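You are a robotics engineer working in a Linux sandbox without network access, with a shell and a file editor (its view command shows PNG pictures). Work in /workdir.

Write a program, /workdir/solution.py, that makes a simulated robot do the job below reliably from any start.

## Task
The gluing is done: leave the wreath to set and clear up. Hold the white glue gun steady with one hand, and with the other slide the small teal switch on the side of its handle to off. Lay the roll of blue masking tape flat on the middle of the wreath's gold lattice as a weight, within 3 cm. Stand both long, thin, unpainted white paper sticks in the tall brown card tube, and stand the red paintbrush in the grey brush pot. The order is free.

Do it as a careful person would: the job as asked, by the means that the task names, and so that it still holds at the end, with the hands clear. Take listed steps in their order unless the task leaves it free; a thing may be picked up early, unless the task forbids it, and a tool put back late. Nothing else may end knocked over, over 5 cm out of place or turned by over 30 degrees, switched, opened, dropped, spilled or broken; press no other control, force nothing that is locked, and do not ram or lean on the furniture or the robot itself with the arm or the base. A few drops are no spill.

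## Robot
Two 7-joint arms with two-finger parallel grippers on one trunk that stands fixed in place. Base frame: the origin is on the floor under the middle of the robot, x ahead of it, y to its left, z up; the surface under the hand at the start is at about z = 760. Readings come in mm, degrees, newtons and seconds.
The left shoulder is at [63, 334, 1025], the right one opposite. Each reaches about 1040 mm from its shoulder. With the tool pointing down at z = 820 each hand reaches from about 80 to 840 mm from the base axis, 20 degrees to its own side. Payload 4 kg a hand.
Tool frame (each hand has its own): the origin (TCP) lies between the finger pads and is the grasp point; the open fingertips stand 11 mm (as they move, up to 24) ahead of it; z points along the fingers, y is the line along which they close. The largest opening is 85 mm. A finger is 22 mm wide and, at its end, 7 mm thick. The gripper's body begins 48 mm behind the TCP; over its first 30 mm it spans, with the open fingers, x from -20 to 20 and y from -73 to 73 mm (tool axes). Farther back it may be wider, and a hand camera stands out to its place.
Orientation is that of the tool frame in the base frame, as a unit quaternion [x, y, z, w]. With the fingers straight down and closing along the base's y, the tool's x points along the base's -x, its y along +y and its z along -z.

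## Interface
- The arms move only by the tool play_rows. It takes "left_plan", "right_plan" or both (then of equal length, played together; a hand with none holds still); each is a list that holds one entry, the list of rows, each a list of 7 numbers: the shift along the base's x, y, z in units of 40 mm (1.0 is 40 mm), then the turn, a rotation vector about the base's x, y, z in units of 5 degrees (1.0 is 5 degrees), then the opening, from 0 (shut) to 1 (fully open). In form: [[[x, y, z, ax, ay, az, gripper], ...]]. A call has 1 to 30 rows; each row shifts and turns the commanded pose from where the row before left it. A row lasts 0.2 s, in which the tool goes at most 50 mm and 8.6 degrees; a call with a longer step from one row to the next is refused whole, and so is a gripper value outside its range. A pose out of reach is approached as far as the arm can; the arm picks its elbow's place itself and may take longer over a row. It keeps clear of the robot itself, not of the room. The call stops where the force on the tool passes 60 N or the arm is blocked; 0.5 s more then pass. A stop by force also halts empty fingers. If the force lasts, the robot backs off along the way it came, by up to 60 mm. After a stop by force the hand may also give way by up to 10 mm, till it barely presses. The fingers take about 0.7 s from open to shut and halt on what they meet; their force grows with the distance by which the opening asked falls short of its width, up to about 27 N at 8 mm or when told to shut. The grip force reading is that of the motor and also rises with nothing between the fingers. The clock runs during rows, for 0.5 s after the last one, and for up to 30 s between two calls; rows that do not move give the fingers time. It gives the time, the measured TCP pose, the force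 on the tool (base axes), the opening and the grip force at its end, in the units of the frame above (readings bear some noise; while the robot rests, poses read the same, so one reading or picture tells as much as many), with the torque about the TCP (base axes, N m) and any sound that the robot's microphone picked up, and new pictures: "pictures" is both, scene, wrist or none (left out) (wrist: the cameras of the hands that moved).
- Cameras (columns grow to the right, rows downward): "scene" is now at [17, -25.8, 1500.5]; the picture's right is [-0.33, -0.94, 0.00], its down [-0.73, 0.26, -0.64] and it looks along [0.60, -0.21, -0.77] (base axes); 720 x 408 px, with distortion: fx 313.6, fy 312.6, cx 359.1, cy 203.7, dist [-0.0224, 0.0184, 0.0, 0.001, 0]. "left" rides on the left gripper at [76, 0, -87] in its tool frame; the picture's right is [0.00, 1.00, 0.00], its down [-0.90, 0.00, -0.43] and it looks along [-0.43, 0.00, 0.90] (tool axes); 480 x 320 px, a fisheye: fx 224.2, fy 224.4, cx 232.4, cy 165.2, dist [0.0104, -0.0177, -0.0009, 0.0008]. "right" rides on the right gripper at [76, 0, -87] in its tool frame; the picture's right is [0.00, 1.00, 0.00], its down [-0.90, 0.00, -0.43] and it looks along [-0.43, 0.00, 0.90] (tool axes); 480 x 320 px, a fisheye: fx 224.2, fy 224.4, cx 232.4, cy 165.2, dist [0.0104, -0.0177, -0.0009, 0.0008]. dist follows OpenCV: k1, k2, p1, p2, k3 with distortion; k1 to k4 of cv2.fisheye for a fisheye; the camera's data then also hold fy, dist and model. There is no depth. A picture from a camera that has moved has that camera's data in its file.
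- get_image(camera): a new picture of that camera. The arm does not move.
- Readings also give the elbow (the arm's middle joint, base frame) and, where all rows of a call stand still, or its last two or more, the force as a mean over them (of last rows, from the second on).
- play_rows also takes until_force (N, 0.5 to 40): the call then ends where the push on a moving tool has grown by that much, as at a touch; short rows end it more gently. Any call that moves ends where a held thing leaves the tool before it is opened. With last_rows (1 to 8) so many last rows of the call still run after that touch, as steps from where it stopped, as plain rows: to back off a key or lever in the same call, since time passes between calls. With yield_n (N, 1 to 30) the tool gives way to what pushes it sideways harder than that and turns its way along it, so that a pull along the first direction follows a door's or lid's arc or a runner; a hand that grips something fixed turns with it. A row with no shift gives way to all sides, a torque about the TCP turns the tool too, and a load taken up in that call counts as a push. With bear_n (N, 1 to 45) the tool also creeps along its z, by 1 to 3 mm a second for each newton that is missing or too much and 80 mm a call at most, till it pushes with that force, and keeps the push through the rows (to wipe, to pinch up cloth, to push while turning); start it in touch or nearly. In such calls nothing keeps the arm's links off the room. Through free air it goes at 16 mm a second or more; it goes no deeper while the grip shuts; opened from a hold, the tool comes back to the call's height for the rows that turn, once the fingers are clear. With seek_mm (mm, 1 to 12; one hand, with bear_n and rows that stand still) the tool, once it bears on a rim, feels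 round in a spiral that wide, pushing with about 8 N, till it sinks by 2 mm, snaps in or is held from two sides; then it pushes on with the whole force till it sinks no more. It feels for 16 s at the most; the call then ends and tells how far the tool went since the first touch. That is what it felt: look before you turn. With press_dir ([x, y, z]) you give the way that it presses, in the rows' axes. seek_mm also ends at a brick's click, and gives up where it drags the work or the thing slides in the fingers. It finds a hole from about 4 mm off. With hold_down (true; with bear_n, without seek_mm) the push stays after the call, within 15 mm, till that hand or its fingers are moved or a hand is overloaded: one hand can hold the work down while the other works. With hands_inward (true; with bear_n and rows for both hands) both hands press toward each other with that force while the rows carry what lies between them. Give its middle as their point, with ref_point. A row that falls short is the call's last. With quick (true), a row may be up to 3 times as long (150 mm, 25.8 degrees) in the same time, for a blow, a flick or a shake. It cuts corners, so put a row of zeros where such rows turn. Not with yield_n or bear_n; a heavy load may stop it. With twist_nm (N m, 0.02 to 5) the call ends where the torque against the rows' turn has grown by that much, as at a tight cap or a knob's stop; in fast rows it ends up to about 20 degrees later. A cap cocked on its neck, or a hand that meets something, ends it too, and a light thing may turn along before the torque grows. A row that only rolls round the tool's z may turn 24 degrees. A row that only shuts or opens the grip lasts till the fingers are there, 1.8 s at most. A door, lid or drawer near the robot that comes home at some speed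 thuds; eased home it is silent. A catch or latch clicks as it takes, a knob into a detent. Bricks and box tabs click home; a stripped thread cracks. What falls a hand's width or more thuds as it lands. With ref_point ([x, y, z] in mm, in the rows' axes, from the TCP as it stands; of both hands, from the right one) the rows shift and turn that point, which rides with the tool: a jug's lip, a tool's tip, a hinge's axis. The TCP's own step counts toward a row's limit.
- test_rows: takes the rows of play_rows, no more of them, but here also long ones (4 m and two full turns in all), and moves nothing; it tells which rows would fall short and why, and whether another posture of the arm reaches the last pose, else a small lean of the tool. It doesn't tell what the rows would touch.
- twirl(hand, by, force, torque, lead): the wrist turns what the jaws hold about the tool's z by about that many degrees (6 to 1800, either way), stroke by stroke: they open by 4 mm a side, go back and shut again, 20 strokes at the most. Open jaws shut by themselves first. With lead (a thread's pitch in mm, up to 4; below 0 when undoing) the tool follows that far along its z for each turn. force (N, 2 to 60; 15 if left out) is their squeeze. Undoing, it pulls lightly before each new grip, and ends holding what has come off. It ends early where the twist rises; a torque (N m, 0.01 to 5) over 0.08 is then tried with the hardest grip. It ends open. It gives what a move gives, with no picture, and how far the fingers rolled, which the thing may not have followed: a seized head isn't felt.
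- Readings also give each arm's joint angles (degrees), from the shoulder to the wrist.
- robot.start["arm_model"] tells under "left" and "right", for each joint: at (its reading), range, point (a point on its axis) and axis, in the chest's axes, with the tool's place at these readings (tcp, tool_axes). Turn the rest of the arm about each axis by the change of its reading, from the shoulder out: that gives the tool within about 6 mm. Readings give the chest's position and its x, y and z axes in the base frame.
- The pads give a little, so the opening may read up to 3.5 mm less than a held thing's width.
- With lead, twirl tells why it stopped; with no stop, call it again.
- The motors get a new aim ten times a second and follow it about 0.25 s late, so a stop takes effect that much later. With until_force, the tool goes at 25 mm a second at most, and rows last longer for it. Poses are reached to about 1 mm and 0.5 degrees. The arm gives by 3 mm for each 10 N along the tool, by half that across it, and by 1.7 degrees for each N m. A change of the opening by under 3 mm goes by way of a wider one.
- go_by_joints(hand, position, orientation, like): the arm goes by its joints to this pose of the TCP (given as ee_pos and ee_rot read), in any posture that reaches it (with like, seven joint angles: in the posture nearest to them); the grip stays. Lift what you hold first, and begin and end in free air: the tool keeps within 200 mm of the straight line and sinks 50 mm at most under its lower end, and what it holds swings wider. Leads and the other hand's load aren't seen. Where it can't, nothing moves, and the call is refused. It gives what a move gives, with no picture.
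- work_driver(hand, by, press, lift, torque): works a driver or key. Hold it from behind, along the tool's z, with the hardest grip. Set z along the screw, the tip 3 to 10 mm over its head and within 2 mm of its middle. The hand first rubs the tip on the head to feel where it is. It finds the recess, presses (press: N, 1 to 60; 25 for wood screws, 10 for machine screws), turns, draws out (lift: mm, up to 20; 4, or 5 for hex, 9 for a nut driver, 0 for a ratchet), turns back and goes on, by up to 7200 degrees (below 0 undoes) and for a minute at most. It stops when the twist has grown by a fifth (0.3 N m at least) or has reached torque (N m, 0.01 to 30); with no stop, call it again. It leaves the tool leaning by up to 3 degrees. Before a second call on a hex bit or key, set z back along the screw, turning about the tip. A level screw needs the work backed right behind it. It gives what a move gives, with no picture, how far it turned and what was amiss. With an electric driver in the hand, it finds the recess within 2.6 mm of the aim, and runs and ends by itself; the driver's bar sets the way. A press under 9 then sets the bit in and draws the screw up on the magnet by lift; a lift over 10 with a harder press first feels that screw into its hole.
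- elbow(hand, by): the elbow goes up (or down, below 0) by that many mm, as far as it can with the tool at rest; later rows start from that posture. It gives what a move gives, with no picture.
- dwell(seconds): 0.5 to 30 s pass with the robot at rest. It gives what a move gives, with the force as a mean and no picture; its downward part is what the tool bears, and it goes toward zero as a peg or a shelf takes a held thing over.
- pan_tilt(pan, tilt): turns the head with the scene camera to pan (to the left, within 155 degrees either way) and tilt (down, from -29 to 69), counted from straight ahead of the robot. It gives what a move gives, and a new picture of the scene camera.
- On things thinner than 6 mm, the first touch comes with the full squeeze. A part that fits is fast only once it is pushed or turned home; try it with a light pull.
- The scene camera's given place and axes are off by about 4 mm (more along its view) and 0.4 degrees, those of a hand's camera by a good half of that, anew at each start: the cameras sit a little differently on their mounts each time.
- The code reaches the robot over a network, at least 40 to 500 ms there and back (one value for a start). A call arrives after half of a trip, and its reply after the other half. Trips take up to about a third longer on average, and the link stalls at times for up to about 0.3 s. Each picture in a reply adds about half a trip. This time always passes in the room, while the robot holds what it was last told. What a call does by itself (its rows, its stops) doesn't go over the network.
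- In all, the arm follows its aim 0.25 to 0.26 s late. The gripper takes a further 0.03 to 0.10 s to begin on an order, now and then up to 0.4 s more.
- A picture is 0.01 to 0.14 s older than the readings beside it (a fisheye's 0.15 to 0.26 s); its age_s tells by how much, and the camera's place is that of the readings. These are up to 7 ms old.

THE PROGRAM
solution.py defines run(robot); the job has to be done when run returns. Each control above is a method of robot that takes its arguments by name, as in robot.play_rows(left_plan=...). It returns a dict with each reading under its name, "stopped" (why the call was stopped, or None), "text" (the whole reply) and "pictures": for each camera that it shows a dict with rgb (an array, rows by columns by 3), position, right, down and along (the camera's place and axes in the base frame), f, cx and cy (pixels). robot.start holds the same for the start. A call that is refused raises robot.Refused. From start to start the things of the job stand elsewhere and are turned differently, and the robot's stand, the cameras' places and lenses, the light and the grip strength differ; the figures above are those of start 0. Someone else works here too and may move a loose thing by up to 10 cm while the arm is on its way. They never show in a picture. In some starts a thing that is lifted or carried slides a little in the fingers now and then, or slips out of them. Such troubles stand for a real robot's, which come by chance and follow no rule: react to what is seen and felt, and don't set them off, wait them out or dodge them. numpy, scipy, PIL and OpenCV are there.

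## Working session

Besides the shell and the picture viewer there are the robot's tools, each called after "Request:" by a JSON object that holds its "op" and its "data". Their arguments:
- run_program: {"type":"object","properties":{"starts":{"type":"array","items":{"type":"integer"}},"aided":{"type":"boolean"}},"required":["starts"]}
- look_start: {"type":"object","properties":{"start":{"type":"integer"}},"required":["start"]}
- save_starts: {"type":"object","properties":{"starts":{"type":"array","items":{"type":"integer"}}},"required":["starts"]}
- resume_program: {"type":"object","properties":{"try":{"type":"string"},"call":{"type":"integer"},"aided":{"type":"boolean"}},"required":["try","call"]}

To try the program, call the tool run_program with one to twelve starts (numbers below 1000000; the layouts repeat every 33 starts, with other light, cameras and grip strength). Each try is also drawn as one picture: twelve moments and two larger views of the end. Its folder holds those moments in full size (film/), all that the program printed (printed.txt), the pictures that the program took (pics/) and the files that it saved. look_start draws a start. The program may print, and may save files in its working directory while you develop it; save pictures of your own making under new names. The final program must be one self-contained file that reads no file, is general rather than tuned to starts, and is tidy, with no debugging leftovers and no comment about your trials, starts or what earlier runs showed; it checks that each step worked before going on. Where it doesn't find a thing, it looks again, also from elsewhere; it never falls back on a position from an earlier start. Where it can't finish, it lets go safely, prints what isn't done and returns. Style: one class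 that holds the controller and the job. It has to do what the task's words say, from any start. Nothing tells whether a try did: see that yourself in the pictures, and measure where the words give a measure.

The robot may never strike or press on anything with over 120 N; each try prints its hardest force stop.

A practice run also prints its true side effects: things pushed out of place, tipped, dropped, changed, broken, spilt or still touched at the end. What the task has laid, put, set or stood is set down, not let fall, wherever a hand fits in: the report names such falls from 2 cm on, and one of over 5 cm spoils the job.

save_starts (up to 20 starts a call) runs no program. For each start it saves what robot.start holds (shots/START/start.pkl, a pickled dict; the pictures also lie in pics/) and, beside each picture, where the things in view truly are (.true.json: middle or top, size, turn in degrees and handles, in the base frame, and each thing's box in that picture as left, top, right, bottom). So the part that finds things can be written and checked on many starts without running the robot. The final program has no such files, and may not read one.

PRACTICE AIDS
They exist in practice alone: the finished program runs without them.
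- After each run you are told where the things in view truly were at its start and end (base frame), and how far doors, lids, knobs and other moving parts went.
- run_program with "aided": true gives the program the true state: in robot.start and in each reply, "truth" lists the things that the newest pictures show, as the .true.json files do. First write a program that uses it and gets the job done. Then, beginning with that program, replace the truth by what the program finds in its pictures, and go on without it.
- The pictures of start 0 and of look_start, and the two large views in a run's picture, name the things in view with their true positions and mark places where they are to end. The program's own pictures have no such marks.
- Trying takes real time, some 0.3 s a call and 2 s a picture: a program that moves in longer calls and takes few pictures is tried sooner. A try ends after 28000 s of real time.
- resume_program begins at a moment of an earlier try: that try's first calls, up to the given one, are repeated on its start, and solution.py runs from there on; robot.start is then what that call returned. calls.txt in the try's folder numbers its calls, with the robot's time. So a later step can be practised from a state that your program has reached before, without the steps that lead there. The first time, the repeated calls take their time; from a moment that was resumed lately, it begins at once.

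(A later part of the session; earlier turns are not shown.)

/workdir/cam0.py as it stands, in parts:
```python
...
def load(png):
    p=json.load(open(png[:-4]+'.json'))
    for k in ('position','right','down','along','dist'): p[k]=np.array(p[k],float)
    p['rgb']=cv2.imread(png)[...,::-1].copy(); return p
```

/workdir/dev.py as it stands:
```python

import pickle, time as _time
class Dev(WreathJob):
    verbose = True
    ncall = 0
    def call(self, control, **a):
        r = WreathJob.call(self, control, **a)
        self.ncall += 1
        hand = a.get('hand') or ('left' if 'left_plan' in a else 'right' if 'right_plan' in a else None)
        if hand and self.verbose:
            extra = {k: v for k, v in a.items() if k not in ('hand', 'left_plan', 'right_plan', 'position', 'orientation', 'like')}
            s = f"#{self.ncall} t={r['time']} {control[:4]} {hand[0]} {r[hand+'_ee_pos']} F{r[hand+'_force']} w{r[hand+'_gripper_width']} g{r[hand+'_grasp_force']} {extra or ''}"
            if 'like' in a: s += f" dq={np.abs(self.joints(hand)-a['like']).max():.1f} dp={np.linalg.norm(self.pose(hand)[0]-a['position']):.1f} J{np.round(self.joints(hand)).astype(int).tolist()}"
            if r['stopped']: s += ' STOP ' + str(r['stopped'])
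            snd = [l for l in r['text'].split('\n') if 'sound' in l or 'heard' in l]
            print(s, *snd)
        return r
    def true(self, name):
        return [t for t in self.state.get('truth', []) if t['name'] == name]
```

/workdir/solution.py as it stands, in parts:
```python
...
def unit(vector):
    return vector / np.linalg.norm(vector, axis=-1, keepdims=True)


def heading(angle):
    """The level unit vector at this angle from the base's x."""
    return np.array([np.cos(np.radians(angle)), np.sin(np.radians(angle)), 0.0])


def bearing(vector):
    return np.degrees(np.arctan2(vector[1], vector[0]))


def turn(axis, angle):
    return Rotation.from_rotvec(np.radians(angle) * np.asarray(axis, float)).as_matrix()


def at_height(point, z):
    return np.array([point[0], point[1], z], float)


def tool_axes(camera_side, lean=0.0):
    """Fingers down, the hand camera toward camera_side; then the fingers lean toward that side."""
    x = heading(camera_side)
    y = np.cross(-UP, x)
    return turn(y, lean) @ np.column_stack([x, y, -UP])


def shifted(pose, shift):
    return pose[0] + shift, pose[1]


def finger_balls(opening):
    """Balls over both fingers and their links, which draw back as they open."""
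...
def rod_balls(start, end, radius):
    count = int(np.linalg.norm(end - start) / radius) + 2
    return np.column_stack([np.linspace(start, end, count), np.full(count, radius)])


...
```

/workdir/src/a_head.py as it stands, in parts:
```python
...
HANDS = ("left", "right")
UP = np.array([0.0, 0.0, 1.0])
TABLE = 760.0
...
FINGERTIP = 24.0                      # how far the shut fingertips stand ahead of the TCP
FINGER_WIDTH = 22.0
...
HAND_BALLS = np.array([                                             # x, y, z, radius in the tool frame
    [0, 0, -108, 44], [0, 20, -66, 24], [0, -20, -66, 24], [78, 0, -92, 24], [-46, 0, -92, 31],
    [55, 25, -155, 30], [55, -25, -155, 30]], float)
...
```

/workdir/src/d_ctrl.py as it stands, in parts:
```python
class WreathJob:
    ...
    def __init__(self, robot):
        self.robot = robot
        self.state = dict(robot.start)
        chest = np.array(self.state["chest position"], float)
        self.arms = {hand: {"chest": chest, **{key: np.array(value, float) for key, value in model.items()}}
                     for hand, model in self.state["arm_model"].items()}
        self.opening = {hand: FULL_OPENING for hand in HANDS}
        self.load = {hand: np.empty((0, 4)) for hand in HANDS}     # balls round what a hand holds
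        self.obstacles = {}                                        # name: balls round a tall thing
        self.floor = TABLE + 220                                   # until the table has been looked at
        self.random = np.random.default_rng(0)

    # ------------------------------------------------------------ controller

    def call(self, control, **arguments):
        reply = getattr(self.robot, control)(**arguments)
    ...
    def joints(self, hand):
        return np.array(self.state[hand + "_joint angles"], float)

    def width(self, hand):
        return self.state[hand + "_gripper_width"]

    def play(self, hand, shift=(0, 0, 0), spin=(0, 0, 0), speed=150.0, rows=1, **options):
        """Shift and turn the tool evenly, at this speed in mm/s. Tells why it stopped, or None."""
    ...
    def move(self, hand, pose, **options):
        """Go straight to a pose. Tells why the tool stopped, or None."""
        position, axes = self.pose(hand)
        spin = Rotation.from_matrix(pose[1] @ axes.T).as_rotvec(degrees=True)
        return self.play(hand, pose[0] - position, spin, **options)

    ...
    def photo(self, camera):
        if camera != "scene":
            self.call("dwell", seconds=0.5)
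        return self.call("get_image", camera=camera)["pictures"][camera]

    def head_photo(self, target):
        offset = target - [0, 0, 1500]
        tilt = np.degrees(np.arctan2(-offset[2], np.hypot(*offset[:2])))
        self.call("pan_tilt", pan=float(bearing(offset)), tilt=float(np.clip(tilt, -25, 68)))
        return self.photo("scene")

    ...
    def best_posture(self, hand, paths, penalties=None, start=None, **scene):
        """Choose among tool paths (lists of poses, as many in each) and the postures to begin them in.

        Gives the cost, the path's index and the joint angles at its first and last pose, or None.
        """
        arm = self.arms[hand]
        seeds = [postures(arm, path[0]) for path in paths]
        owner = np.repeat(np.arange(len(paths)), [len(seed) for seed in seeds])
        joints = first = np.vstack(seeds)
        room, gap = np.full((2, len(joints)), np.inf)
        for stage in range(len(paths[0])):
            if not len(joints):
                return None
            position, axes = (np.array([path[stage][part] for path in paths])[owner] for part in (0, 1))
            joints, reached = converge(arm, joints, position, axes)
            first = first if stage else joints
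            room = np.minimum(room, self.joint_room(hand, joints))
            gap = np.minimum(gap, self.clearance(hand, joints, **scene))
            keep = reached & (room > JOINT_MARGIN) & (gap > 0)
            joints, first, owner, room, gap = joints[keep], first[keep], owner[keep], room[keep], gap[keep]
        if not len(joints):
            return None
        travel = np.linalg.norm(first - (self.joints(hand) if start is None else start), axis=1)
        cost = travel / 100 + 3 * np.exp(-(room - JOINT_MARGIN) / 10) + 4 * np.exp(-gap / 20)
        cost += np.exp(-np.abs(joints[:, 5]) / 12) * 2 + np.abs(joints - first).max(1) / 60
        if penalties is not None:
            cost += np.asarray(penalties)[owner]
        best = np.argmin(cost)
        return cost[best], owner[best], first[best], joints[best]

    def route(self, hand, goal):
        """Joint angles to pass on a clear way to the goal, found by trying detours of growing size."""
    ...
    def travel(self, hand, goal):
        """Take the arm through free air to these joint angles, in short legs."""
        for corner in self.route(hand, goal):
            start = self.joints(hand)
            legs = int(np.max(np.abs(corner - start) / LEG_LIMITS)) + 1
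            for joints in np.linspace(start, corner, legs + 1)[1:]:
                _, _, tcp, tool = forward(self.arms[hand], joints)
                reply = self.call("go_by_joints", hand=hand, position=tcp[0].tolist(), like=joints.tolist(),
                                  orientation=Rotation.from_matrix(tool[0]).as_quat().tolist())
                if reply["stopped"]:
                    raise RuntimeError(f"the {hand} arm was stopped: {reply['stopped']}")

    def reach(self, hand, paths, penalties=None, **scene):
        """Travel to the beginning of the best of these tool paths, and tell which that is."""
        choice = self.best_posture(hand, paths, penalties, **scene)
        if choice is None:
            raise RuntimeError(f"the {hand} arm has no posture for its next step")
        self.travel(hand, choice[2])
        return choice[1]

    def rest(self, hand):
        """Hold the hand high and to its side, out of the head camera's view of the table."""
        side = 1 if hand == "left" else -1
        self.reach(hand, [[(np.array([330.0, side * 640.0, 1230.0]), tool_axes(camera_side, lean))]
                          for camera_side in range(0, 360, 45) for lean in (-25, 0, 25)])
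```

Request:
{"op": "run_program", "data": {"starts": [2], "aided": true}}

```text
start 2: the program ran to its end; ended at 129 s after 68 calls; force stops 0; side effects: glue gun is still touched; picture: runs/005_start2/film.png
truly, at the start (base frame, mm): glue gun middle [678.0, 336.0, 779.0], turned -89.0 degrees; masking tape middle [880.0, -294.0, 772.0], turned 166.0 degrees; lattice top [884.0, 62.0, 788.0], turned -90.0 degrees; unpainted paper stick middle [459.0, -60.0, 763.0], turned -76.0 degrees; tall card tube middle [479.0, -391.0, 870.0], turned 61.0 degrees; unpainted paper stick middle [530.0, 0.0, 763.0], turned -90.0 degrees; art brush middle [593.0, 87.0, 765.0], turned -89.0 degrees; brush pot middle [442.0, 505.0, 809.0], turned 169.0 degrees
truly, at the end (base frame, mm): glue gun middle [678.0, 335.0, 779.0], turned -89.0 degrees; glue gun switch middle [692.0, 391.0, 792.0], slid to -0.0 (shut 0.0, open 7.0); masking tape middle [880.0, -294.0, 772.0], turned 166.0 degrees; lattice top [884.0, 62.0, 788.0], turned -90.0 degrees; unpainted paper stick middle [459.0, -60.0, 763.0], turned -76.0 degrees; tall card tube middle [479.0, -391.0, 870.0], turned 61.0 degrees; unpainted paper stick middle [530.0, 0.0, 763.0], turned -90.0 degrees; art brush middle [593.0, 87.0, 765.0], turned -89.0 degrees; brush pot middle [442.0, 505.0, 809.0], turned 169.0 degrees; glue gun trigger middle [685.0, 353.0, 778.0], turned to -0.0 degrees (shut 0.0, open 20.0); wire stand middle [704.0, 316.0, 780.0], turned to 0.0 degrees (shut 0.0, open 115.0); fitted glue stick middle [724.0, 382.0, 777.0], slid to 22.0 (shut 0.0, open 88.0); wire hanging loop middle [759.0, 351.0, 779.0], turned to -0.0 degrees (shut 0.0, open 120.0); art brush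 middle [748.0, 573.0, 765.0], turned -1.0 degrees; glue gun cord middle [873.0, 371.0, 768.0]; long gold stick middle [780.0, 70.0, 786.0], turned -102.0 degrees
truly, parts that move: glue gun trigger turns from 0 (shut) to 20 (open) degrees: -0 at the start, -0 to -0 on the way, -0 at the end; glue gun switch slides from 0 (shut) to 7 (open) mm: 7 at the start, 0 to 7 on the way, -0 at the end; fitted glue stick slides from 0 (shut) to 88 (open) mm: 22 at the start, 22 to 22 on the way, 22 at the end; wire stand turns from 0 (shut) to 115 (open) degrees: 0 at the start, 0 to 0 on the way, 0 at the end; wire hanging loop turns from 0 (shut) to 120 (open) degrees: -0 at the start, -0 to -0 on the way, -0 at the end
 play r [688.7, 363.9, 814.8] F[-0.6, 0.0, 0.4] w0.0 g32.1 
    [-0.4 -5.3 -0.7] [0.5, 0.0, -0.7] [621.0, 399.2, 784.8] [0.03, 0.02, 0.03]
#58 t=114.1 play r [689.2, 365.1, 814.8] F[-1.6, -2.0, 0.7] w0.0 g32.8 
    [ 0.1 -4.1 -0.7] [1.0, 0.3, 0.7] [621.1, 399.3, 784.8] [0.03, 0.01, 0.06]
#59 t=115.6 play r [688.8, 367.6, 814.5] F[0.5, -0.8, 1.0] w0.0 g32.5 
    [-0.3 -1.6 -1. ] [0.5, 2.2, 0.1] [621.1, 399.3, 784.8] [0.04, 0.01, 0.05]
#60 t=117.0 play r [688.9, 370.4, 814.2] F[0.3, 0.1, -0.2] w0.0 g31.7  heard: click
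    [-0.2  1.2 -1.3] [0.5, 0.4, 0.9] [621.0, 399.2, 784.8] [0.0, 0.04, 0.02]
#61 t=118.5 play r [689.1, 371.3, 815.0] F[-0.1, -1.1, 0.5] w0.0 g31.8 
    [-0.   2.1 -0.5] [0.0, 0.3, -0.2] [621.0, 399.2, 784.8] [0.07, 0.03, 0.0]
#62 t=119.9 play r [689.6, 372.8, 814.8] F[0.4, -2.5, 0.8] w0.0 g32.0 
    [ 0.5  3.6 -0.7] [0.6, 2.1, 0.0] [621.1, 400.3, 784.9] [0.02, 0.05, 0.09]
#63 t=121.3 play r [689.8, 374.6, 814.9] F[-0.2, -4.2, 0.3] w0.0 g32.7 
    [ 0.7  5.3 -0.7] [1.3, 4.0, -0.5] [621.1, 401.4, 784.9] [0.06, 0.02, 0.26]
#64 t=122.7 play r [689.9, 376.1, 814.9] F[-1.2, -5.5, 1.8] w0.0 g31.8 
    [ 0.8  6.8 -0.7] [1.4, 4.4, 0.1] [621.3, 402.2, 785.1] [0.02, 0.06, 0.35]
time: 122.7
left_ee_pos: [621.3, 402.2, 785.1]
left_ee_rot: [0.949, -0.094, 0.301, 0.029]
left_force: [1.4, 4.4, 0.1]
left_wrist_torque: [0.02, 0.06, 0.35]
left_gripper_width: 38.2
left_grasp_force: 38.8
left_joint angles: [18.5, 54.4, 51.9, 117.2, -112.0, 52.9, 118.6]
left_elbow: [389.3, 228.0, 1267.2]
right_ee_pos: [689.9, 376.1, 814.9]
right_ee_rot: [0.687, 0.528, 0.395, -0.305]
right_force: [-1.2, -5.5, 1.8]
right_wrist_torque: [-0.11, 0.01, 0.05]
right_gripper_width: 0.0
right_grasp_force: 31.8
right_joint angles: [41.9, 84.3, 19.4, 24.2, -83.3, 39.9, 80.3]
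right_elbow: [374.5, -55.1, 1065.9]
right joints allow a turn about the tool's z of: [250.0, -90.0]
chest position: [0.1, 0.1, 1024.8]
chest axes: [[1.0, 0.0, 0.0], [0.0, 1.0, 0.0], [0.0, 0.0, 1.0]]
head pan, tilt: [0.0, 52.9]
#65 t=124.1 play r [688.8, 372.9, 815.6] F[0.3, -0.8, 0.1] w0.0 g32.0 
#66 t=126.7 play r [673.2, 299.0, 858.0] F[-0.3, -0.3, 0.1] w0.0 g32.1 
[{'name': 'glue gun switch', 'centre': [692.0, 391.0, 792.0], 'handles': [[692.0, 391.0, 794.0]], 'moves': 'slides', 'axis': [0.02, -1.0, 0.05], 'now': -0.0, 'shut_open': [0.0, 7.0]}] [{'name': 'glue gun', 'centre': [678.0, 335.0, 779.0], 'size': [173.0, 32.0, 174.0], 'yaw': -89.0, 'tilt': 89, 'foot_top_z': [756.0, 802.0], 'handles': [[662.0, 392.0, 775.0]]}]
```

```bash
cd /workdir; cut -c1-230 runs/005_start2/printed.txt | grep -v -e '^left_' -e '^right_' -e '^chest' | head -75
```

```text
left 1 [ 20.   41.6  57.7 123.4 -98.9  51.7 116.3]
#11 t=26.1 play l [621.1, 399.5, 783.1] F[-0.6, -0.3, 0.2] w62.5 g0.0 
#12 t=28.1 play l [621.0, 399.2, 784.8] F[-1.0, -1.4, 3.9] w38.2 g39.0 
38.2
#15 t=32.8 play r [329.6, -640.2, 1230.1] F[0.3, 0.4, -0.1] w0.0 g32.8 
(75, 60) 3.97 [ 44.  84.  29.  24. -92.  42.  79.] [23.]
(68, 52) 4.79 [ 47.  83.  34.  19. -73.  40.  53.] [17.]
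(68, 60) 4.14 [ 48.  80.  28.  35. -97.  34.  84.] [16.]
#16 t=36.3 go_b r [632.2, -332.1, 1131.0] F[0.2, -1.7, -0.3] w0.0 g32.3  dq=2.6 dp=0.5 J[29, 25, 48, 69, -23, 74, 121]
#17 t=39.3 go_b r [716.6, 39.7, 998.9] F[-0.9, -0.2, 0.2] w0.0 g32.5  dq=2.8 dp=0.4 J[34, 46, 32, 62, -58, 59, 111]
#18 t=42.5 go_b r [673.2, 299.3, 859.0] F[-0.3, -0.2, 0.8] w0.0 g32.0  dq=3.4 dp=0.8 J[42, 69, 20, 54, -98, 44, 104]
(75, 60)
-18 [  0.3 -18.4  -6.7] [-0.5, 0.1, 0.2] [-0.7, 0.6, 0.7] stopped in row 12 (right hand): the force on the tool changed by as much as was asked; the commanded pose now lies on the row's line, as far along as the tool got
-15 [ -0.6 -14.   -4.5] [-0.5, 0.1, 1.0] [1.1, 0.4, 0.6] stopped in row 11 (right hand): the force on the tool changed by as much as was asked; the commanded pose now lies on the row's line, as far along as the tool got
-12 [  0.5 -11.2  -3.6] [0.1, -0.8, 0.6] [0.4, -0.2, 1.0] stopped in row 11 (right hand): the force on the tool changed by as much as was asked; the commanded pose now lies on the row's line, as far along as the tool got
-9 [-0.5 -9.  -3.6] [0.0, 0.1, 0.4] [1.0, 0.3, 0.5] stopped in row 11 (right hand): the force on the tool changed by as much as was asked; the commanded pose now lies on the row's line, as far along as the tool got
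-6 [ 0.5 -6.5 -3.3] [-0.4, -0.9, -0.3] [0.2, 1.2, 0.5] stopped in row 9 (right hand): the force on the tool changed by as much as was asked; the commanded pose now lies on the row's line, as far along as the tool got
-3 [ 1.1 -3.1  0.7] [-0.5, -0.5, 0.9] [0.7, 0.2, 0.1] stopped in row 8 (right hand): the force on the tool changed by as much as was asked; the commanded pose now lies on the row's line, as far along as the tool got
0 [0.4 0.7 0.6] [-0.5, -0.9, 0.1] [0.4, -0.5, 0.0] stopped in row 8 (right hand): the force on the tool changed by as much as was asked; the commanded pose now lies on the row's line, as far along as the tool got
3 [0.1 2.9 0.3] [0.1, -0.3, 0.5] [0.6, 0.1, 0.0] stopped in row 8 (right hand): the force on the tool changed by as much as was asked; the commanded pose now lies on the row's line, as far along as the tool got
6 [ 0.5  6.5 -0.9] [-0.2, 1.4, 0.8] [-0.3, -0.4, 0.9] stopped in row 10 (right hand): the force on the tool changed by as much as was asked; the commanded pose now lies on the row's line, as far along as the tool got
9 [ 0.7 10.2 -3. ] [0.6, 1.8, 0.9] [-0.4, -0.5, 0.4] stopped in row 11 (right hand): the force on the tool changed by as much as was asked; the commanded pose now lies on the row's line, as far along as the tool got
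#51 t=104.0 play r [688.2, 357.0, 823.5] F[1.0, 0.0, -1.0] w0.0 g32.2 
#52 t=105.6 play r [689.6, 354.3, 814.0] F[-0.6, -0.3, 0.5] w0.0 g32.0 
#53 t=107.1 play r [689.0, 356.6, 814.8] F[-0.3, 0.0, 0.0] w0.0 g32.1 
    [ -0.1 -12.6  -0.7] [-0.4, 0.7, 0.4] [621.0, 399.2, 784.8] [0.02, 0.04, 0.06]
#54 t=108.5 play r [689.3, 357.8, 815.0] F[-0.1, -0.3, -0.2] w0.0 g32.6 
    [  0.2 -11.4  -0.5] [0.0, -0.7, 0.4] [621.0, 399.2, 784.8] [0.02, 0.08, 0.01]
#55 t=110.0 play r [689.4, 360.2, 814.4] F[-0.5, -0.2, -0.3] w0.0 g32.0 
    [ 0.3 -9.  -1.1] [1.0, 0.0, -0.1] [621.0, 399.2, 784.8] [0.06, 0.07, 0.02]
#56 t=111.3 play r [689.6, 362.4, 814.2] F[0.1, -1.1, 0.1] w0.0 g32.1 
    [ 0.5 -6.8 -1.3] [0.1, 0.2, 0.6] [621.0, 399.2, 784.8] [0.04, 0.04, 0.02]
#57 t=112.7 play r [688.7, 363.9, 814.8] F[-0.6, 0.0, 0.4] w0.0 g32.1 
    [-0.4 -5.3 -0.7] [0.5, 0.0, -0.7] [621.0, 399.2, 784.8] [0.03, 0.02, 0.03]
#58 t=114.1 play r [689.2, 365.1, 814.8] F[-1.6, -2.0, 0.7] w0.0 g32.8 
    [ 0.1 -4.1 -0.7] [1.0, 0.3, 0.7] [621.1, 399.3, 784.8] [0.03, 0.01, 0.06]
#59 t=115.6 play r [688.8, 367.6, 814.5] F[0.5, -0.8, 1.0] w0.0 g32.5 
    [-0.3 -1.6 -1. ] [0.5, 2.2, 0.1] [621.1, 399.3, 784.8] [0.04, 0.01, 0.05]
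#60 t=117.0 play r [688.9, 370.4, 814.2] F[0.3, 0.1, -0.2] w0.0 g31.7  heard: click
    [-0.2  1.2 -1.3] [0.5, 0.4, 0.9] [621.0, 399.2, 784.8] [0.0, 0.04, 0.02]
#61 t=118.5 play r [689.1, 371.3, 815.0] F[-0.1, -1.1, 0.5] w0.0 g31.8 
    [-0.   2.1 -0.5] [0.0, 0.3, -0.2] [621.0, 399.2, 784.8] [0.07, 0.03, 0.0]
#62 t=119.9 play r [689.6, 372.8, 814.8] F[0.4, -2.5, 0.8] w0.0 g32.0 
    [ 0.5  3.6 -0.7] [0.6, 2.1, 0.0] [621.1, 400.3, 784.9] [0.02, 0.05, 0.09]
#63 t=121.3 play r [689.8, 374.6, 814.9] F[-0.2, -4.2, 0.3] w0.0 g32.7 
    [ 0.7  5.3 -0.7] [1.3, 4.0, -0.5] [621.1, 401.4, 784.9] [0.06, 0.02, 0.26]
#64 t=122.7 play r [689.9, 376.1, 814.9] F[-1.2, -5.5, 1.8] w0.0 g31.8 
    [ 0.8  6.8 -0.7] [1.4, 4.4, 0.1] [621.3, 402.2, 785.1] [0.02, 0.06, 0.35]
time: 122.7
right joints allow a turn about the tool's z of: [250.0, -90.0]
head pan, tilt: [0.0, 52.9]
#65 t=124.1 play r [688.8, 372.9, 815.6] F[0.3, -0.8, 0.1] w0.0 g32.0 
#66 t=126.7 play r [673.2, 299.0, 858.0] F[-0.3, -0.3, 0.1] w0.0 g32.1 
[{'name': 'glue gun switch', 'centre': [692.0, 391.0, 792.0], 'handles': [[692.0, 391.0, 794.0]], 'moves': 'slides', 'axis': [0.02, -1.0, 0.05], 'now': -0.0, 'shut_open': [0.0, 7.0]}] [{'name': 'glue gun', 'centre': [678.0, 335.0,
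```

```bash
cd /workdir; python3 - <<'E'
s=open('src/a_head.py').read()
s=s.rstrip()+'''

# The things of the job.
SWITCH_TOP, HANDLE_TOP = TABLE + 34.5, TABLE + 30.5
HANDLE_GRIP = np.array([-71.0, 16.0, TABLE + 23])     # from the switch, in the gun's frame
HANDLE_BEARING = -13.0                                # up the handle, in the gun's frame
TAPE_OUTER, TAPE_INNER, TAPE_HEIGHT = 56.0, 38.0, 25.0
LATTICE_TOP, WREATH_RADIUS = TABLE + 28, 150.0
HOLDER_RADIUS = 40.0
HOLDER_HEIGHT = {"tube": 220.0, "pot": 98.0}
RODS = {                                              # "held" is how far from its foot a rod is gripped
    "brush": {"length": 225.0, "held": 150.0, "width": (5.0, 13.0), "holder": "pot", "lean": 13.0},
    "stick": {"length": 408.0, "held": 325.0, "width": (2.0, 9.0), "holder": "tube", "lean": 5.0},
}

'''
open('src/a_head.py','w').write(s)
s=open('src/d_ctrl.py').read()
s=s.replace("""        cost += np.exp(-np.abs(joints[:, 5]) / 12) * 2 + np.abs(joints - first).max(1) / 60
""","""        cost += 2 * np.exp(-np.abs(joints[:, 5]) / 12) + 1.5 * (joints[:, 5] < 0) + np.abs(joints - first).max(1) / 60
""")
s=s.replace("""        self.random = np.random.default_rng(0)
""","""        self.random = np.random.default_rng(0)
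        self.places = {}                                           # name: where it was last seen
        self.taken_at = {}                                         # hand: the pose in which it took its load
        self.resting = set()
""")
s=s.replace("""        for corner in self.route(hand, goal):
""","""        self.resting.discard(hand)
        for corner in self.route(hand, goal):
""")
a=s.index("    def rest(self, hand):")
s=s[:a]+'''    def rest(self):
        """Hold the hands high and to their sides, out of the head camera's view of the table."""
        for hand, side in sorted(zip(HANDS, (1, -1)), key=lambda entry: entry[0] == "left"):
            if hand not in self.resting:
                self.reach(hand, [[(np.array([330.0, side * 620.0, 1260.0]), tool_axes(camera_side, lean))]
                                  for camera_side in range(0, 360, 45) for lean in (-25, 0, 25)])
                self.resting.add(hand)

    def touch(self, hand, shift, force=2.0, speed=15.0):
        """Go on by this shift until something is felt; tells whether it was."""
        return self.play(hand, shift, speed=speed, until_force=force) is not None

    def glide(self, hand, pose, **options):
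        """Go straight to a pose, where nothing should be in the way."""
        stopped = self.move(hand, pose, **options)
        if stopped:
            raise RuntimeError(f"the {hand} hand was stopped: {stopped}")

'''
open('src/d_ctrl.py','w').write(s)
E
cat > src/e_job.py <<'E'
    # ------------------------------------------------------------ looking

    def survey(self):
        """Look at the whole table with the hands out of the way, and note where the tall things stand."""
        self.rest()
        picture = self.head_photo(np.array([560.0, 0.0, TABLE]))
        for holder in HOLDER_HEIGHT:
            self.note_holder(holder, self.see(holder, picture))
        self.floor = TABLE + 25
        return picture

    def note_holder(self, holder, centre):
        self.places[holder] = centre
        self.obstacles[holder] = rod_balls(at_height(centre, TABLE), at_height(centre, TABLE + HOLDER_HEIGHT[holder] - 20), 50)

    # ------------------------------------------------------------ the glue gun

    def switch_off(self):
        gun = self.see("gun", self.survey())
        gun = self.hold_gun(gun)
        self.slide_switch(gun)
        self.play("right", [0, -60, 60])
        self.grip("left", 60)
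        self.play("left", -110 * self.pose("left")[1][:, 2])

    def hold_gun(self, gun):
        self.grip("left", 60)
        for _ in range(4):
            grip = at_height(gun[0], 0) + turn(UP, gun[1]) @ HANDLE_GRIP
            up_handle = gun[1] + HANDLE_BEARING
            ways = [tool_axes(up_handle + flip, sign * lean) for lean in (42, 35, 28) for flip, sign in ((0, 1), (180, -1))]
            paths = [[(grip - back * axes[:, 2], axes) for back in (110, 55, 0)] for axes in ways]
            path = paths[self.reach("left", paths, [0, 3, 0.5, 3.5, 1.5, 4.5], floor=TABLE - 10)]
            seen = self.see("gun", self.photo("left"), gun[0])
            moved = np.linalg.norm(seen[0] - gun[0]) + abs(seen[1] - gun[1])
            gun = seen
            if moved < 25:
                break
        grip = at_height(gun[0], 0) + turn(UP, gun[1]) @ HANDLE_GRIP
        axes = turn(UP, gun[1] + HANDLE_BEARING - up_handle) @ path[0][1]
        self.glide("left", (grip - 55 * axes[:, 2], axes))
        self.glide("left", (grip, axes), speed=60)
        self.grip("left", 0)
        return gun

    def slide_switch(self, gun):
        self.grip("right", 0)
        edge = np.array([-FINGER_WIDTH / 2, 0, FINGERTIP])
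        off = heading(gun[1] + 90)
        ways = [(skew, tool_axes(gun[1] + 90 - skew, lean)) for skew in (0, 8, 15, 22) for lean in (45, 52, 60)]
        paths = [[(at_height(gun[0], SWITCH_TOP + 6) + along * off - axes @ edge - back * axes[:, 2], axes)
                  for along, back in ((-11, 65), (-11, 0), (8, 0))] for _, axes in ways]
        path = paths[self.reach("right", paths, [skew / 15 for skew, _ in ways], floor=TABLE)]
        axes = path[0][1]
        gun = self.see("gun", self.photo("right"), gun[0])
        off = heading(gun[1] + 90)
        self.glide("right", (at_height(gun[0], SWITCH_TOP + 6) - 10 * off - axes @ edge, axes), speed=80)
        self.touch("right", [0, 0, -16], speed=8)
        self.play("right", [0, 0, 1.3])
        self.touch("right", 17 * off, force=6, speed=10)
        self.play("right", -4 * off + [0, 0, 4])
        self.glide("right", path[0])
        self.see("gun", self.photo("right"), gun[0])

    # ------------------------------------------------------------ the tape

    def tape_pose(self, centre, underside, forward_bearing, lean, side):
        """The pose that pinches the roll's wall on its left (side 1) or right (-1)."""
        axes = tool_axes(forward_bearing, lean)
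        wall = (TAPE_OUTER + TAPE_INNER) / 2 - 2
        edge = (at_height(centre, underside + 5) + side * wall * heading(forward_bearing + 90)
                + (lean - 38) / 2.5 * heading(forward_bearing))
        return edge - axes @ [-FINGER_WIDTH / 2, 0, FINGERTIP], axes

    def tape_paths(self, hand, centre, underside, lean, side):
        facing = bearing(centre - self.arms[hand]["point"][1])
        poses = [self.tape_pose(centre, underside, facing + skew, lean, side) for skew in range(-40, 41, 10)]
        return [[shifted(pose, rise * UP) for rise in (90, 45, 0)] for pose in poses]

    def weight_lattice(self):
        picture = self.survey()
        tape, middle = self.see("tape", picture), self.see("lattice", picture)
        self.opening["right"] = 55
        plans = []
        for hand in HANDS:
            for lean in (25, 33, 40, 46, 52):
                for side in (1, -1):
                    take = self.best_posture(hand, self.tape_paths(hand, tape, TABLE, lean, side), floor=TABLE - 15)
                    lay = take and self.best_posture(hand, self.tape_paths(hand, middle, LATTICE_TOP, lean, side), start=take[2], floor=TABLE)
                    if lay:
                        plans.append((take[0] + lay[0] + lean / 12, hand, lean, side))
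        _, hand, lean, side = min(plans)
        print("tape plan", min(plans))
        self.grip(hand, 55)
        for _ in range(4):
            self.reach(hand, self.tape_paths(hand, tape, TABLE, lean, side), floor=TABLE - 15)
            seen = self.see("tape", self.photo(hand), tape)
            moved, tape = np.linalg.norm(seen - tape), seen
            if moved < 25:
                break
        facing = bearing(self.pose(hand)[1][:, 0])
        pose = self.tape_pose(tape, TABLE, facing, lean, side)
        self.glide(hand, shifted(pose, 45 * UP))
        self.glide(hand, pose, speed=60)
        self.grip(hand, 0)
        self.see("held tape", self.photo(hand))
        self.load[hand] = np.array([[*(pose[1].T @ (at_height(tape, TABLE + 12) + 42 * heading(a) - pose[0])), 22] for a in range(0, 360, 45)])
        self.glide(hand, shifted(pose, 110 * UP), speed=100)
        self.see("held tape", self.photo(hand))
        paths = self.tape_paths(hand, middle, LATTICE_TOP, lean, side)
        path = paths[self.reach(hand, paths, floor=TABLE - 15)]
        self.see("held tape", self.photo(hand))
        self.glide(hand, shifted(path[-1], 20 * UP), speed=80)
        self.touch(hand, [0, 0, -35], force=2.5)
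        self.see("held tape", self.photo(hand))
        self.grip(hand, 50)
        self.load[hand] = np.empty((0, 4))
        self.glide(hand, path[0], speed=100)
        self.see("laid tape", self.photo(hand))

    # ------------------------------------------------------------ the brush and the sticks

    def pick_path(self, kind, foot, head):
        along = unit(head - foot)
        grip = at_height(foot + RODS[kind]["held"] * along, TABLE + FINGERTIP)
        return [(grip + rise * UP, tool_axes(bearing(along))) for rise in (120, 60, 0)]

    def stand_path(self, kind, centre, facing, aside, pitch=0.0):
        rod = RODS[kind]
        foot = centre + aside * heading(facing + 90)
        depth = HOLDER_HEIGHT[rod["holder"]]
        path = []
        for rise, lean in ((depth + 40, 0), (depth / 2 + 20, 0), (35, 0), (25, rod["lean"]), (0, rod["lean"])):
            upright = tool_axes(facing, 90 - lean)
            path.append((at_height(foot, TABLE + rise) + rod["held"] * upright[:, 0], upright @ turn([0, 1, 0], pitch)))
        path.append((path[-1][0] - 70 * heading(facing) + 20 * UP, path[-1][1]))
        return path

    def stand_rod(self, kind, rod, aside):
        spec = RODS[kind]
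        holder = spec["holder"]
        plans = []
        for hand in HANDS:
            self.opening[hand] = 30
            for foot, head in ([rod, rod[::-1]] if kind == "stick" else [rod]):
                take = self.best_posture(hand, [self.pick_path(kind, foot, head)], floor=TABLE - 15)
                paths = [self.stand_path(kind, self.places[holder], facing, aside) for facing in self.facings(holder)]
                put = take and self.best_posture(hand, paths, start=take[2], ignore=[holder])
                if put:
                    plans.append((take[0] + put[0], hand, foot, head))
        print([p[:2] for p in plans])
        _, hand, foot, head = min(plans, key=lambda plan: plan[0])
        self.grip(hand, 85)
        for _ in range(4):
            self.reach(hand, [self.pick_path(kind, foot, head)], floor=TABLE - 15)
            seen = self.see(kind, self.photo(hand), np.array([foot, head]))
            moved = np.linalg.norm(seen - [foot, head], axis=1).max()
            foot, head = seen
            if moved < 30:
                break
        path = self.pick_path(kind, foot, head)
        self.opening[hand] = 28
        self.glide(hand, shifted(path[-1], 50 * UP))
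        self.see(kind, self.photo(hand), np.array([foot, head]))
        self.glide(hand, shifted(path[-1], 10 * UP), speed=80)
        self.touch(hand, [0, 0, -18])
        self.play(hand, [0, 0, 1.2])
        self.grip(hand, 0)
        self.see("held " + kind, self.photo(hand))
        self.load[hand] = rod_balls(np.array([-spec["held"], 0, 21]), np.array([spec["length"] - spec["held"], 0, 21]), 12)
        self.glide(hand, path[0], speed=100)
        self.see("held " + kind, self.photo(hand))
        facings = self.facings(holder)
        paths = [[(p - 21 * a[:, 2], a) for p, a in self.stand_path(kind, self.places[holder], facing, aside)] for facing in facings]
        carried = np.vstack([HAND_BALLS, finger_balls(self.opening[hand])])
        k = self.reach(hand, paths, ignore=[holder], carried=carried)
        path, facing = paths[k], facings[k]
        self.see("held " + kind, self.photo(hand))
        self.see("hover " + kind, self.head_photo(at_height(self.places[holder], TABLE + HOLDER_HEIGHT[holder] + 60)))
        self.glide(hand, path[2], speed=100)
        self.glide(hand, path[3], speed=60)
        self.touch(hand, [0, 0, -40], force=2)
        self.see("down " + kind, self.photo("scene"))
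        self.opening[hand] = 30
        self.play(hand, rows=5)
        self.load[hand] = np.empty((0, 4))
        self.glide(hand, path[-1], speed=80)
        self.glide(hand, (path[-1][0] - 40 * heading(facing), tool_axes(facing, 60)), speed=80)
        self.see("stood " + kind, self.photo(hand))
        self.see("stood " + kind, self.photo("scene"))
        foot = at_height(self.places[holder], TABLE)
        self.obstacles[f"{kind} {aside}"] = rod_balls(foot + HOLDER_HEIGHT[holder] * UP, foot + spec["length"] * tool_axes(facing, 90 - 2.5 * spec["lean"])[:, 0], 45)
        self.leaning[holder] = facing

    def facings(self, holder):
        sight = bearing(self.places[holder])
        facings = [f for f in range(-180, 180, 15) if abs(np.sin(np.radians(f - sight))) > 0.5]
        if holder in self.leaning:
            facings = [f for f in facings if np.cos(np.radians(f - self.leaning[holder])) > 0.3]
        return facings

    def run(self):
        self.leaning = {}
        self.switch_off()
        self.weight_lattice()
        self.stand_rod("brush", self.see("brush", self.survey()), 0)
        for aside in (10, -10):
            self.stand_rod("stick", self.see("sticks", self.survey())[0], aside)
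        self.survey()

E
cat >> dev.py <<'E'
    nshot = 0
    def record(self, what, picture):
        self.nshot += 1
        p = dict(picture); p['rgb'] = cv2.imencode('.png', picture['rgb'])[1]
        pickle.dump(dict(what=what, picture=p, truth=self.state.get('truth'), call=self.ncall,
                         poses={h: self.pose(h) for h in HANDS}, joints={h: self.joints(h) for h in HANDS}, widths={h: self.width(h) for h in HANDS}),
                    open('rec_%03d_%s.pkl' % (self.nshot, what.replace(' ', '_')), 'wb'))

class Aided(Dev):
    def ends(self, t):
        d = heading(t['yaw']) * t['size'][0] / 2
        return np.array([np.array(t['centre']) - d, np.array(t['centre']) + d])
    def see(self, what, picture, near=None):
        if what != 'pot': self.record(what, picture)
        for t in self.state['truth']:
            if t['name'] not in ('art brush', 'unpainted paper stick'): self.known[t['name']] = t
        K = self.known
        if what == 'gun':
            t = K['glue gun']; a = t['yaw'] + 90
            return at_height(np.array(t['centre']) + turn(UP, a) @ [15.5, 47.7, 0], SWITCH_TOP), a
        if what in ('tube', 'pot', 'tape'):
            return at_height(K[{'tube': 'tall card tube', 'pot': 'brush pot', 'tape': 'masking tape'}[what]]['centre'], TABLE)
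        if what == 'lattice': return at_height(K['lattice']['top'], TABLE)
        if what == 'brush':
            return self.ends(min(self.true('art brush'), key=lambda t: t['centre'][1]))
        if what == 'sticks':
            return [self.ends(t) for t in self.true('unpainted paper stick') if t['centre'][2] < 800]
        if what == 'stick':
            c = [self.ends(t) for t in self.true('unpainted paper stick') if t['centre'][2] < 800]
            c += [e[::-1] for e in c]
            return min(c, key=lambda e: np.linalg.norm(e - near))
        name = {'tape': 'masking tape', 'brush': 'art brush', 'stick': 'unpainted paper stick'}[what.split()[1]]
        hand = min(HANDS, key=lambda h: (len(self.load[h]) == 0, self.width(h) > 28, h in self.resting))
        p, A = self.pose(hand)
        for t in self.true(name):
            if np.linalg.norm(t['centre'] - p) < 330:
                print('  >>', what, t['centre'], t['yaw'], t['tilt'], t['foot_top_z'], 'in tool', (A.T @ (t['centre'] - p)).round(1))
    known = {}
E
cat > exp3.py <<'E'
def run(robot):
    Aided(robot).run()
E
cat > mk.sh <<'E'
#!/bin/bash
cd /workdir; cat src/[a-y]_*.py dev.py $1 > solution.py; python3 -m py_compile solution.py
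E
chmod +x mk.sh; ./mk.sh exp3.py
```

```text
(no output)
```

Request:
{"op": "run_program", "data": {"starts": [0], "aided": true}}

```text
start 0: the program crashed; ended at 211 s after 147 calls; force stops 0; side effects: none; picture: runs/006_start0/film.png
truly, at the start (base frame, mm): glue gun middle [628.0, 236.0, 779.0], turned -89.0 degrees; masking tape middle [759.0, -330.0, 772.0], turned 86.0 degrees; lattice top [834.0, -38.0, 788.0], turned -90.0 degrees; unpainted paper stick middle [418.0, -127.0, 763.0], turned 78.0 degrees; tall card tube middle [508.0, -456.0, 870.0], turned -165.0 degrees; unpainted paper stick middle [480.0, -100.0, 763.0], turned -90.0 degrees; art brush middle [573.0, -265.0, 765.0], turned -54.0 degrees; brush pot middle [347.0, 162.0, 809.0], turned 179.0 degrees
truly, at the end (base frame, mm): glue gun middle [629.0, 234.0, 778.0], turned -87.0 degrees; glue gun switch middle [641.0, 290.0, 792.0], slid to -0.0 (shut 0.0, open 7.0); masking tape middle [815.0, -384.0, 772.0], turned 87.0 degrees; lattice top [824.0, -32.0, 788.0], turned -89.0 degrees; unpainted paper stick middle [520.0, -486.0, 971.0], turned -84.0 degrees; tall card tube middle [508.0, -456.0, 870.0], turned -165.0 degrees; unpainted paper stick middle [480.0, -100.0, 763.0], turned -90.0 degrees; art brush middle [326.0, 183.0, 857.0], turned 134.0 degrees; brush pot middle [347.0, 162.0, 809.0], turned 179.0 degrees
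truly, parts that move: glue gun trigger turns from 0 (shut) to 20 (open) degrees: -0 at the start, -0 to -0 on the way, -0 at the end; fitted glue stick slides from 0 (shut) to 88 (open) mm: 22 at the start, 22 to 22 on the way, 22 at the end; wire stand turns from 0 (shut) to 115 (open) degrees: 0 at the start, 0 to 0 on the way, 0 at the end; glue gun switch slides from 0 (shut) to 7 (open) mm: 7 at the start, -0 to 7 on the way, -0 at the end; wire hanging loop turns from 0 (shut) to 120 (open) degrees: -0 at the start, -0 to -0 on the way, -0 at the end; first fern leaf middle turns from -60 (shut) to 60 (open) degrees: 0 at the start, 0 to 0 on the way, 0 at the end; second fern leaf middle turns from -60 (shut) to 60 (open) degrees: -0 at the start, -0 to -0 on the way, -0 at the end; fourth tuft of red petals turns from -35 (shut) to 65 (open) degrees: 0 at the start, 0 to 0 on the way, 0 at the end
] w5.8 g24.3  dq=1.8 dp=0.2 J[63, 46, 74, 85, 0, 72, 5]
#127 t=186.2 go_b r [415.6, -485.0, 1323.6] F[-0.1, 0.2, 0.4] w5.8 g24.8  dq=28.7 dp=0.3 J[56, 38, 73, 80, 52, 95, -72]
#128 t=187.8 go_b r [518.2, -434.8, 1344.9] F[0.5, -1.1, 0.2] w5.8 g24.5  dq=30.5 dp=0.3 J[60, 40, 72, 74, 52, 84, -89]
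  >> held stick [517.0, -454.0, 1225.0] 77.0 92 [1022.0, 1429.0] in tool [-120.     0.3   19.8]
  >> hover stick [517.0, -454.0, 1225.0] 77.0 92 [1022.0, 1429.0] in tool [-119.9    0.4   19.8]
#133 t=193.7 play r [516.3, -434.4, 1118.6] F[-0.5, 0.5, -0.3] w5.8 g24.4 
#134 t=194.9 play r [519.0, -463.9, 1111.2] F[-0.5, 0.5, -0.7] w5.8 g24.4 
#135 t=197.2 play r [519.5, -463.7, 1092.4] F[-0.2, -0.7, 0.7] w5.8 g25.1 {'until_force': 2} STOP stopped in row 9 (right hand): the force on the tool changed by as much as was asked; the commanded pose now lies on the row's line, as far along as the tool got
  >> down stick [519.0, -473.0, 972.0] -83.0 88 [768.0, 1176.0] in tool [-119.2    0.7   19.2]
#137 t=199.4 play r [519.5, -463.7, 1092.4] F[0.9, -0.7, -0.4] w29.9 g0.1 
#138 t=200.9 play r [518.3, -392.5, 1105.1] F[-1.1, 0.1, 0.6] w29.9 g0.1 
#139 t=202.5 play r [517.9, -354.5, 1105.4] F[0.2, -0.2, -0.1] w29.9 g0.0 
  >> stood stick [520.0, -486.0, 971.0] -84.0 84 [768.0, 1174.0] in tool [-50.4  -2.6 181.2]
  >> stood stick [520.0, -486.0, 971.0] -84.0 84 [768.0, 1174.0] in tool [-50.4  -2.6 181.2]
#143 t=205.2 go_b r [506.7, -418.3, 1228.4] F[1.0, 1.0, 0.4] w29.9 g0.1  dq=0.2 dp=1.4 J[54, 32, 59, 71, 33, 92, -93]
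#144 t=206.9 go_b r [427.9, -531.5, 1254.2] F[0.5, 0.2, 0.1] w29.9 g0.1  dq=1.5 dp=0.4 J[44, 16, 63, 71, 27, 93, -74]
#145 t=208.9 go_b r [330.2, -620.1, 1260.3] F[0.2, -0.1, -0.3] w29.9 g0.1  dq=4.4 dp=0.4 J[32, 1, 65, 72, 20, 93, -53]
[]
Traceback (most recent call last):
  File "solution.py", line 620, in run
    Aided(robot).run()
    ~~~~~~~~~~~~~~~~^^
  File "solution.py", line 559, in run
    self.stand_rod("stick", self.see("sticks", self.survey())[0], aside)
    ~~~~~~~~~~~~~~^^^^^^^^^^^^^^^^^^^^^^^^^^^^^^^^^^^^^^^^^^^^^^^^^^^^^^
  File "solution.py", line 503, in stand_rod
    _, hand, foot, head = min(plans, key=lambda plan: plan[0])
                          ~~~^^^^^^^^^^^^^^^^^^^^^^^^^^^^^^^^^
ValueError: min() iterable argument is empty
```

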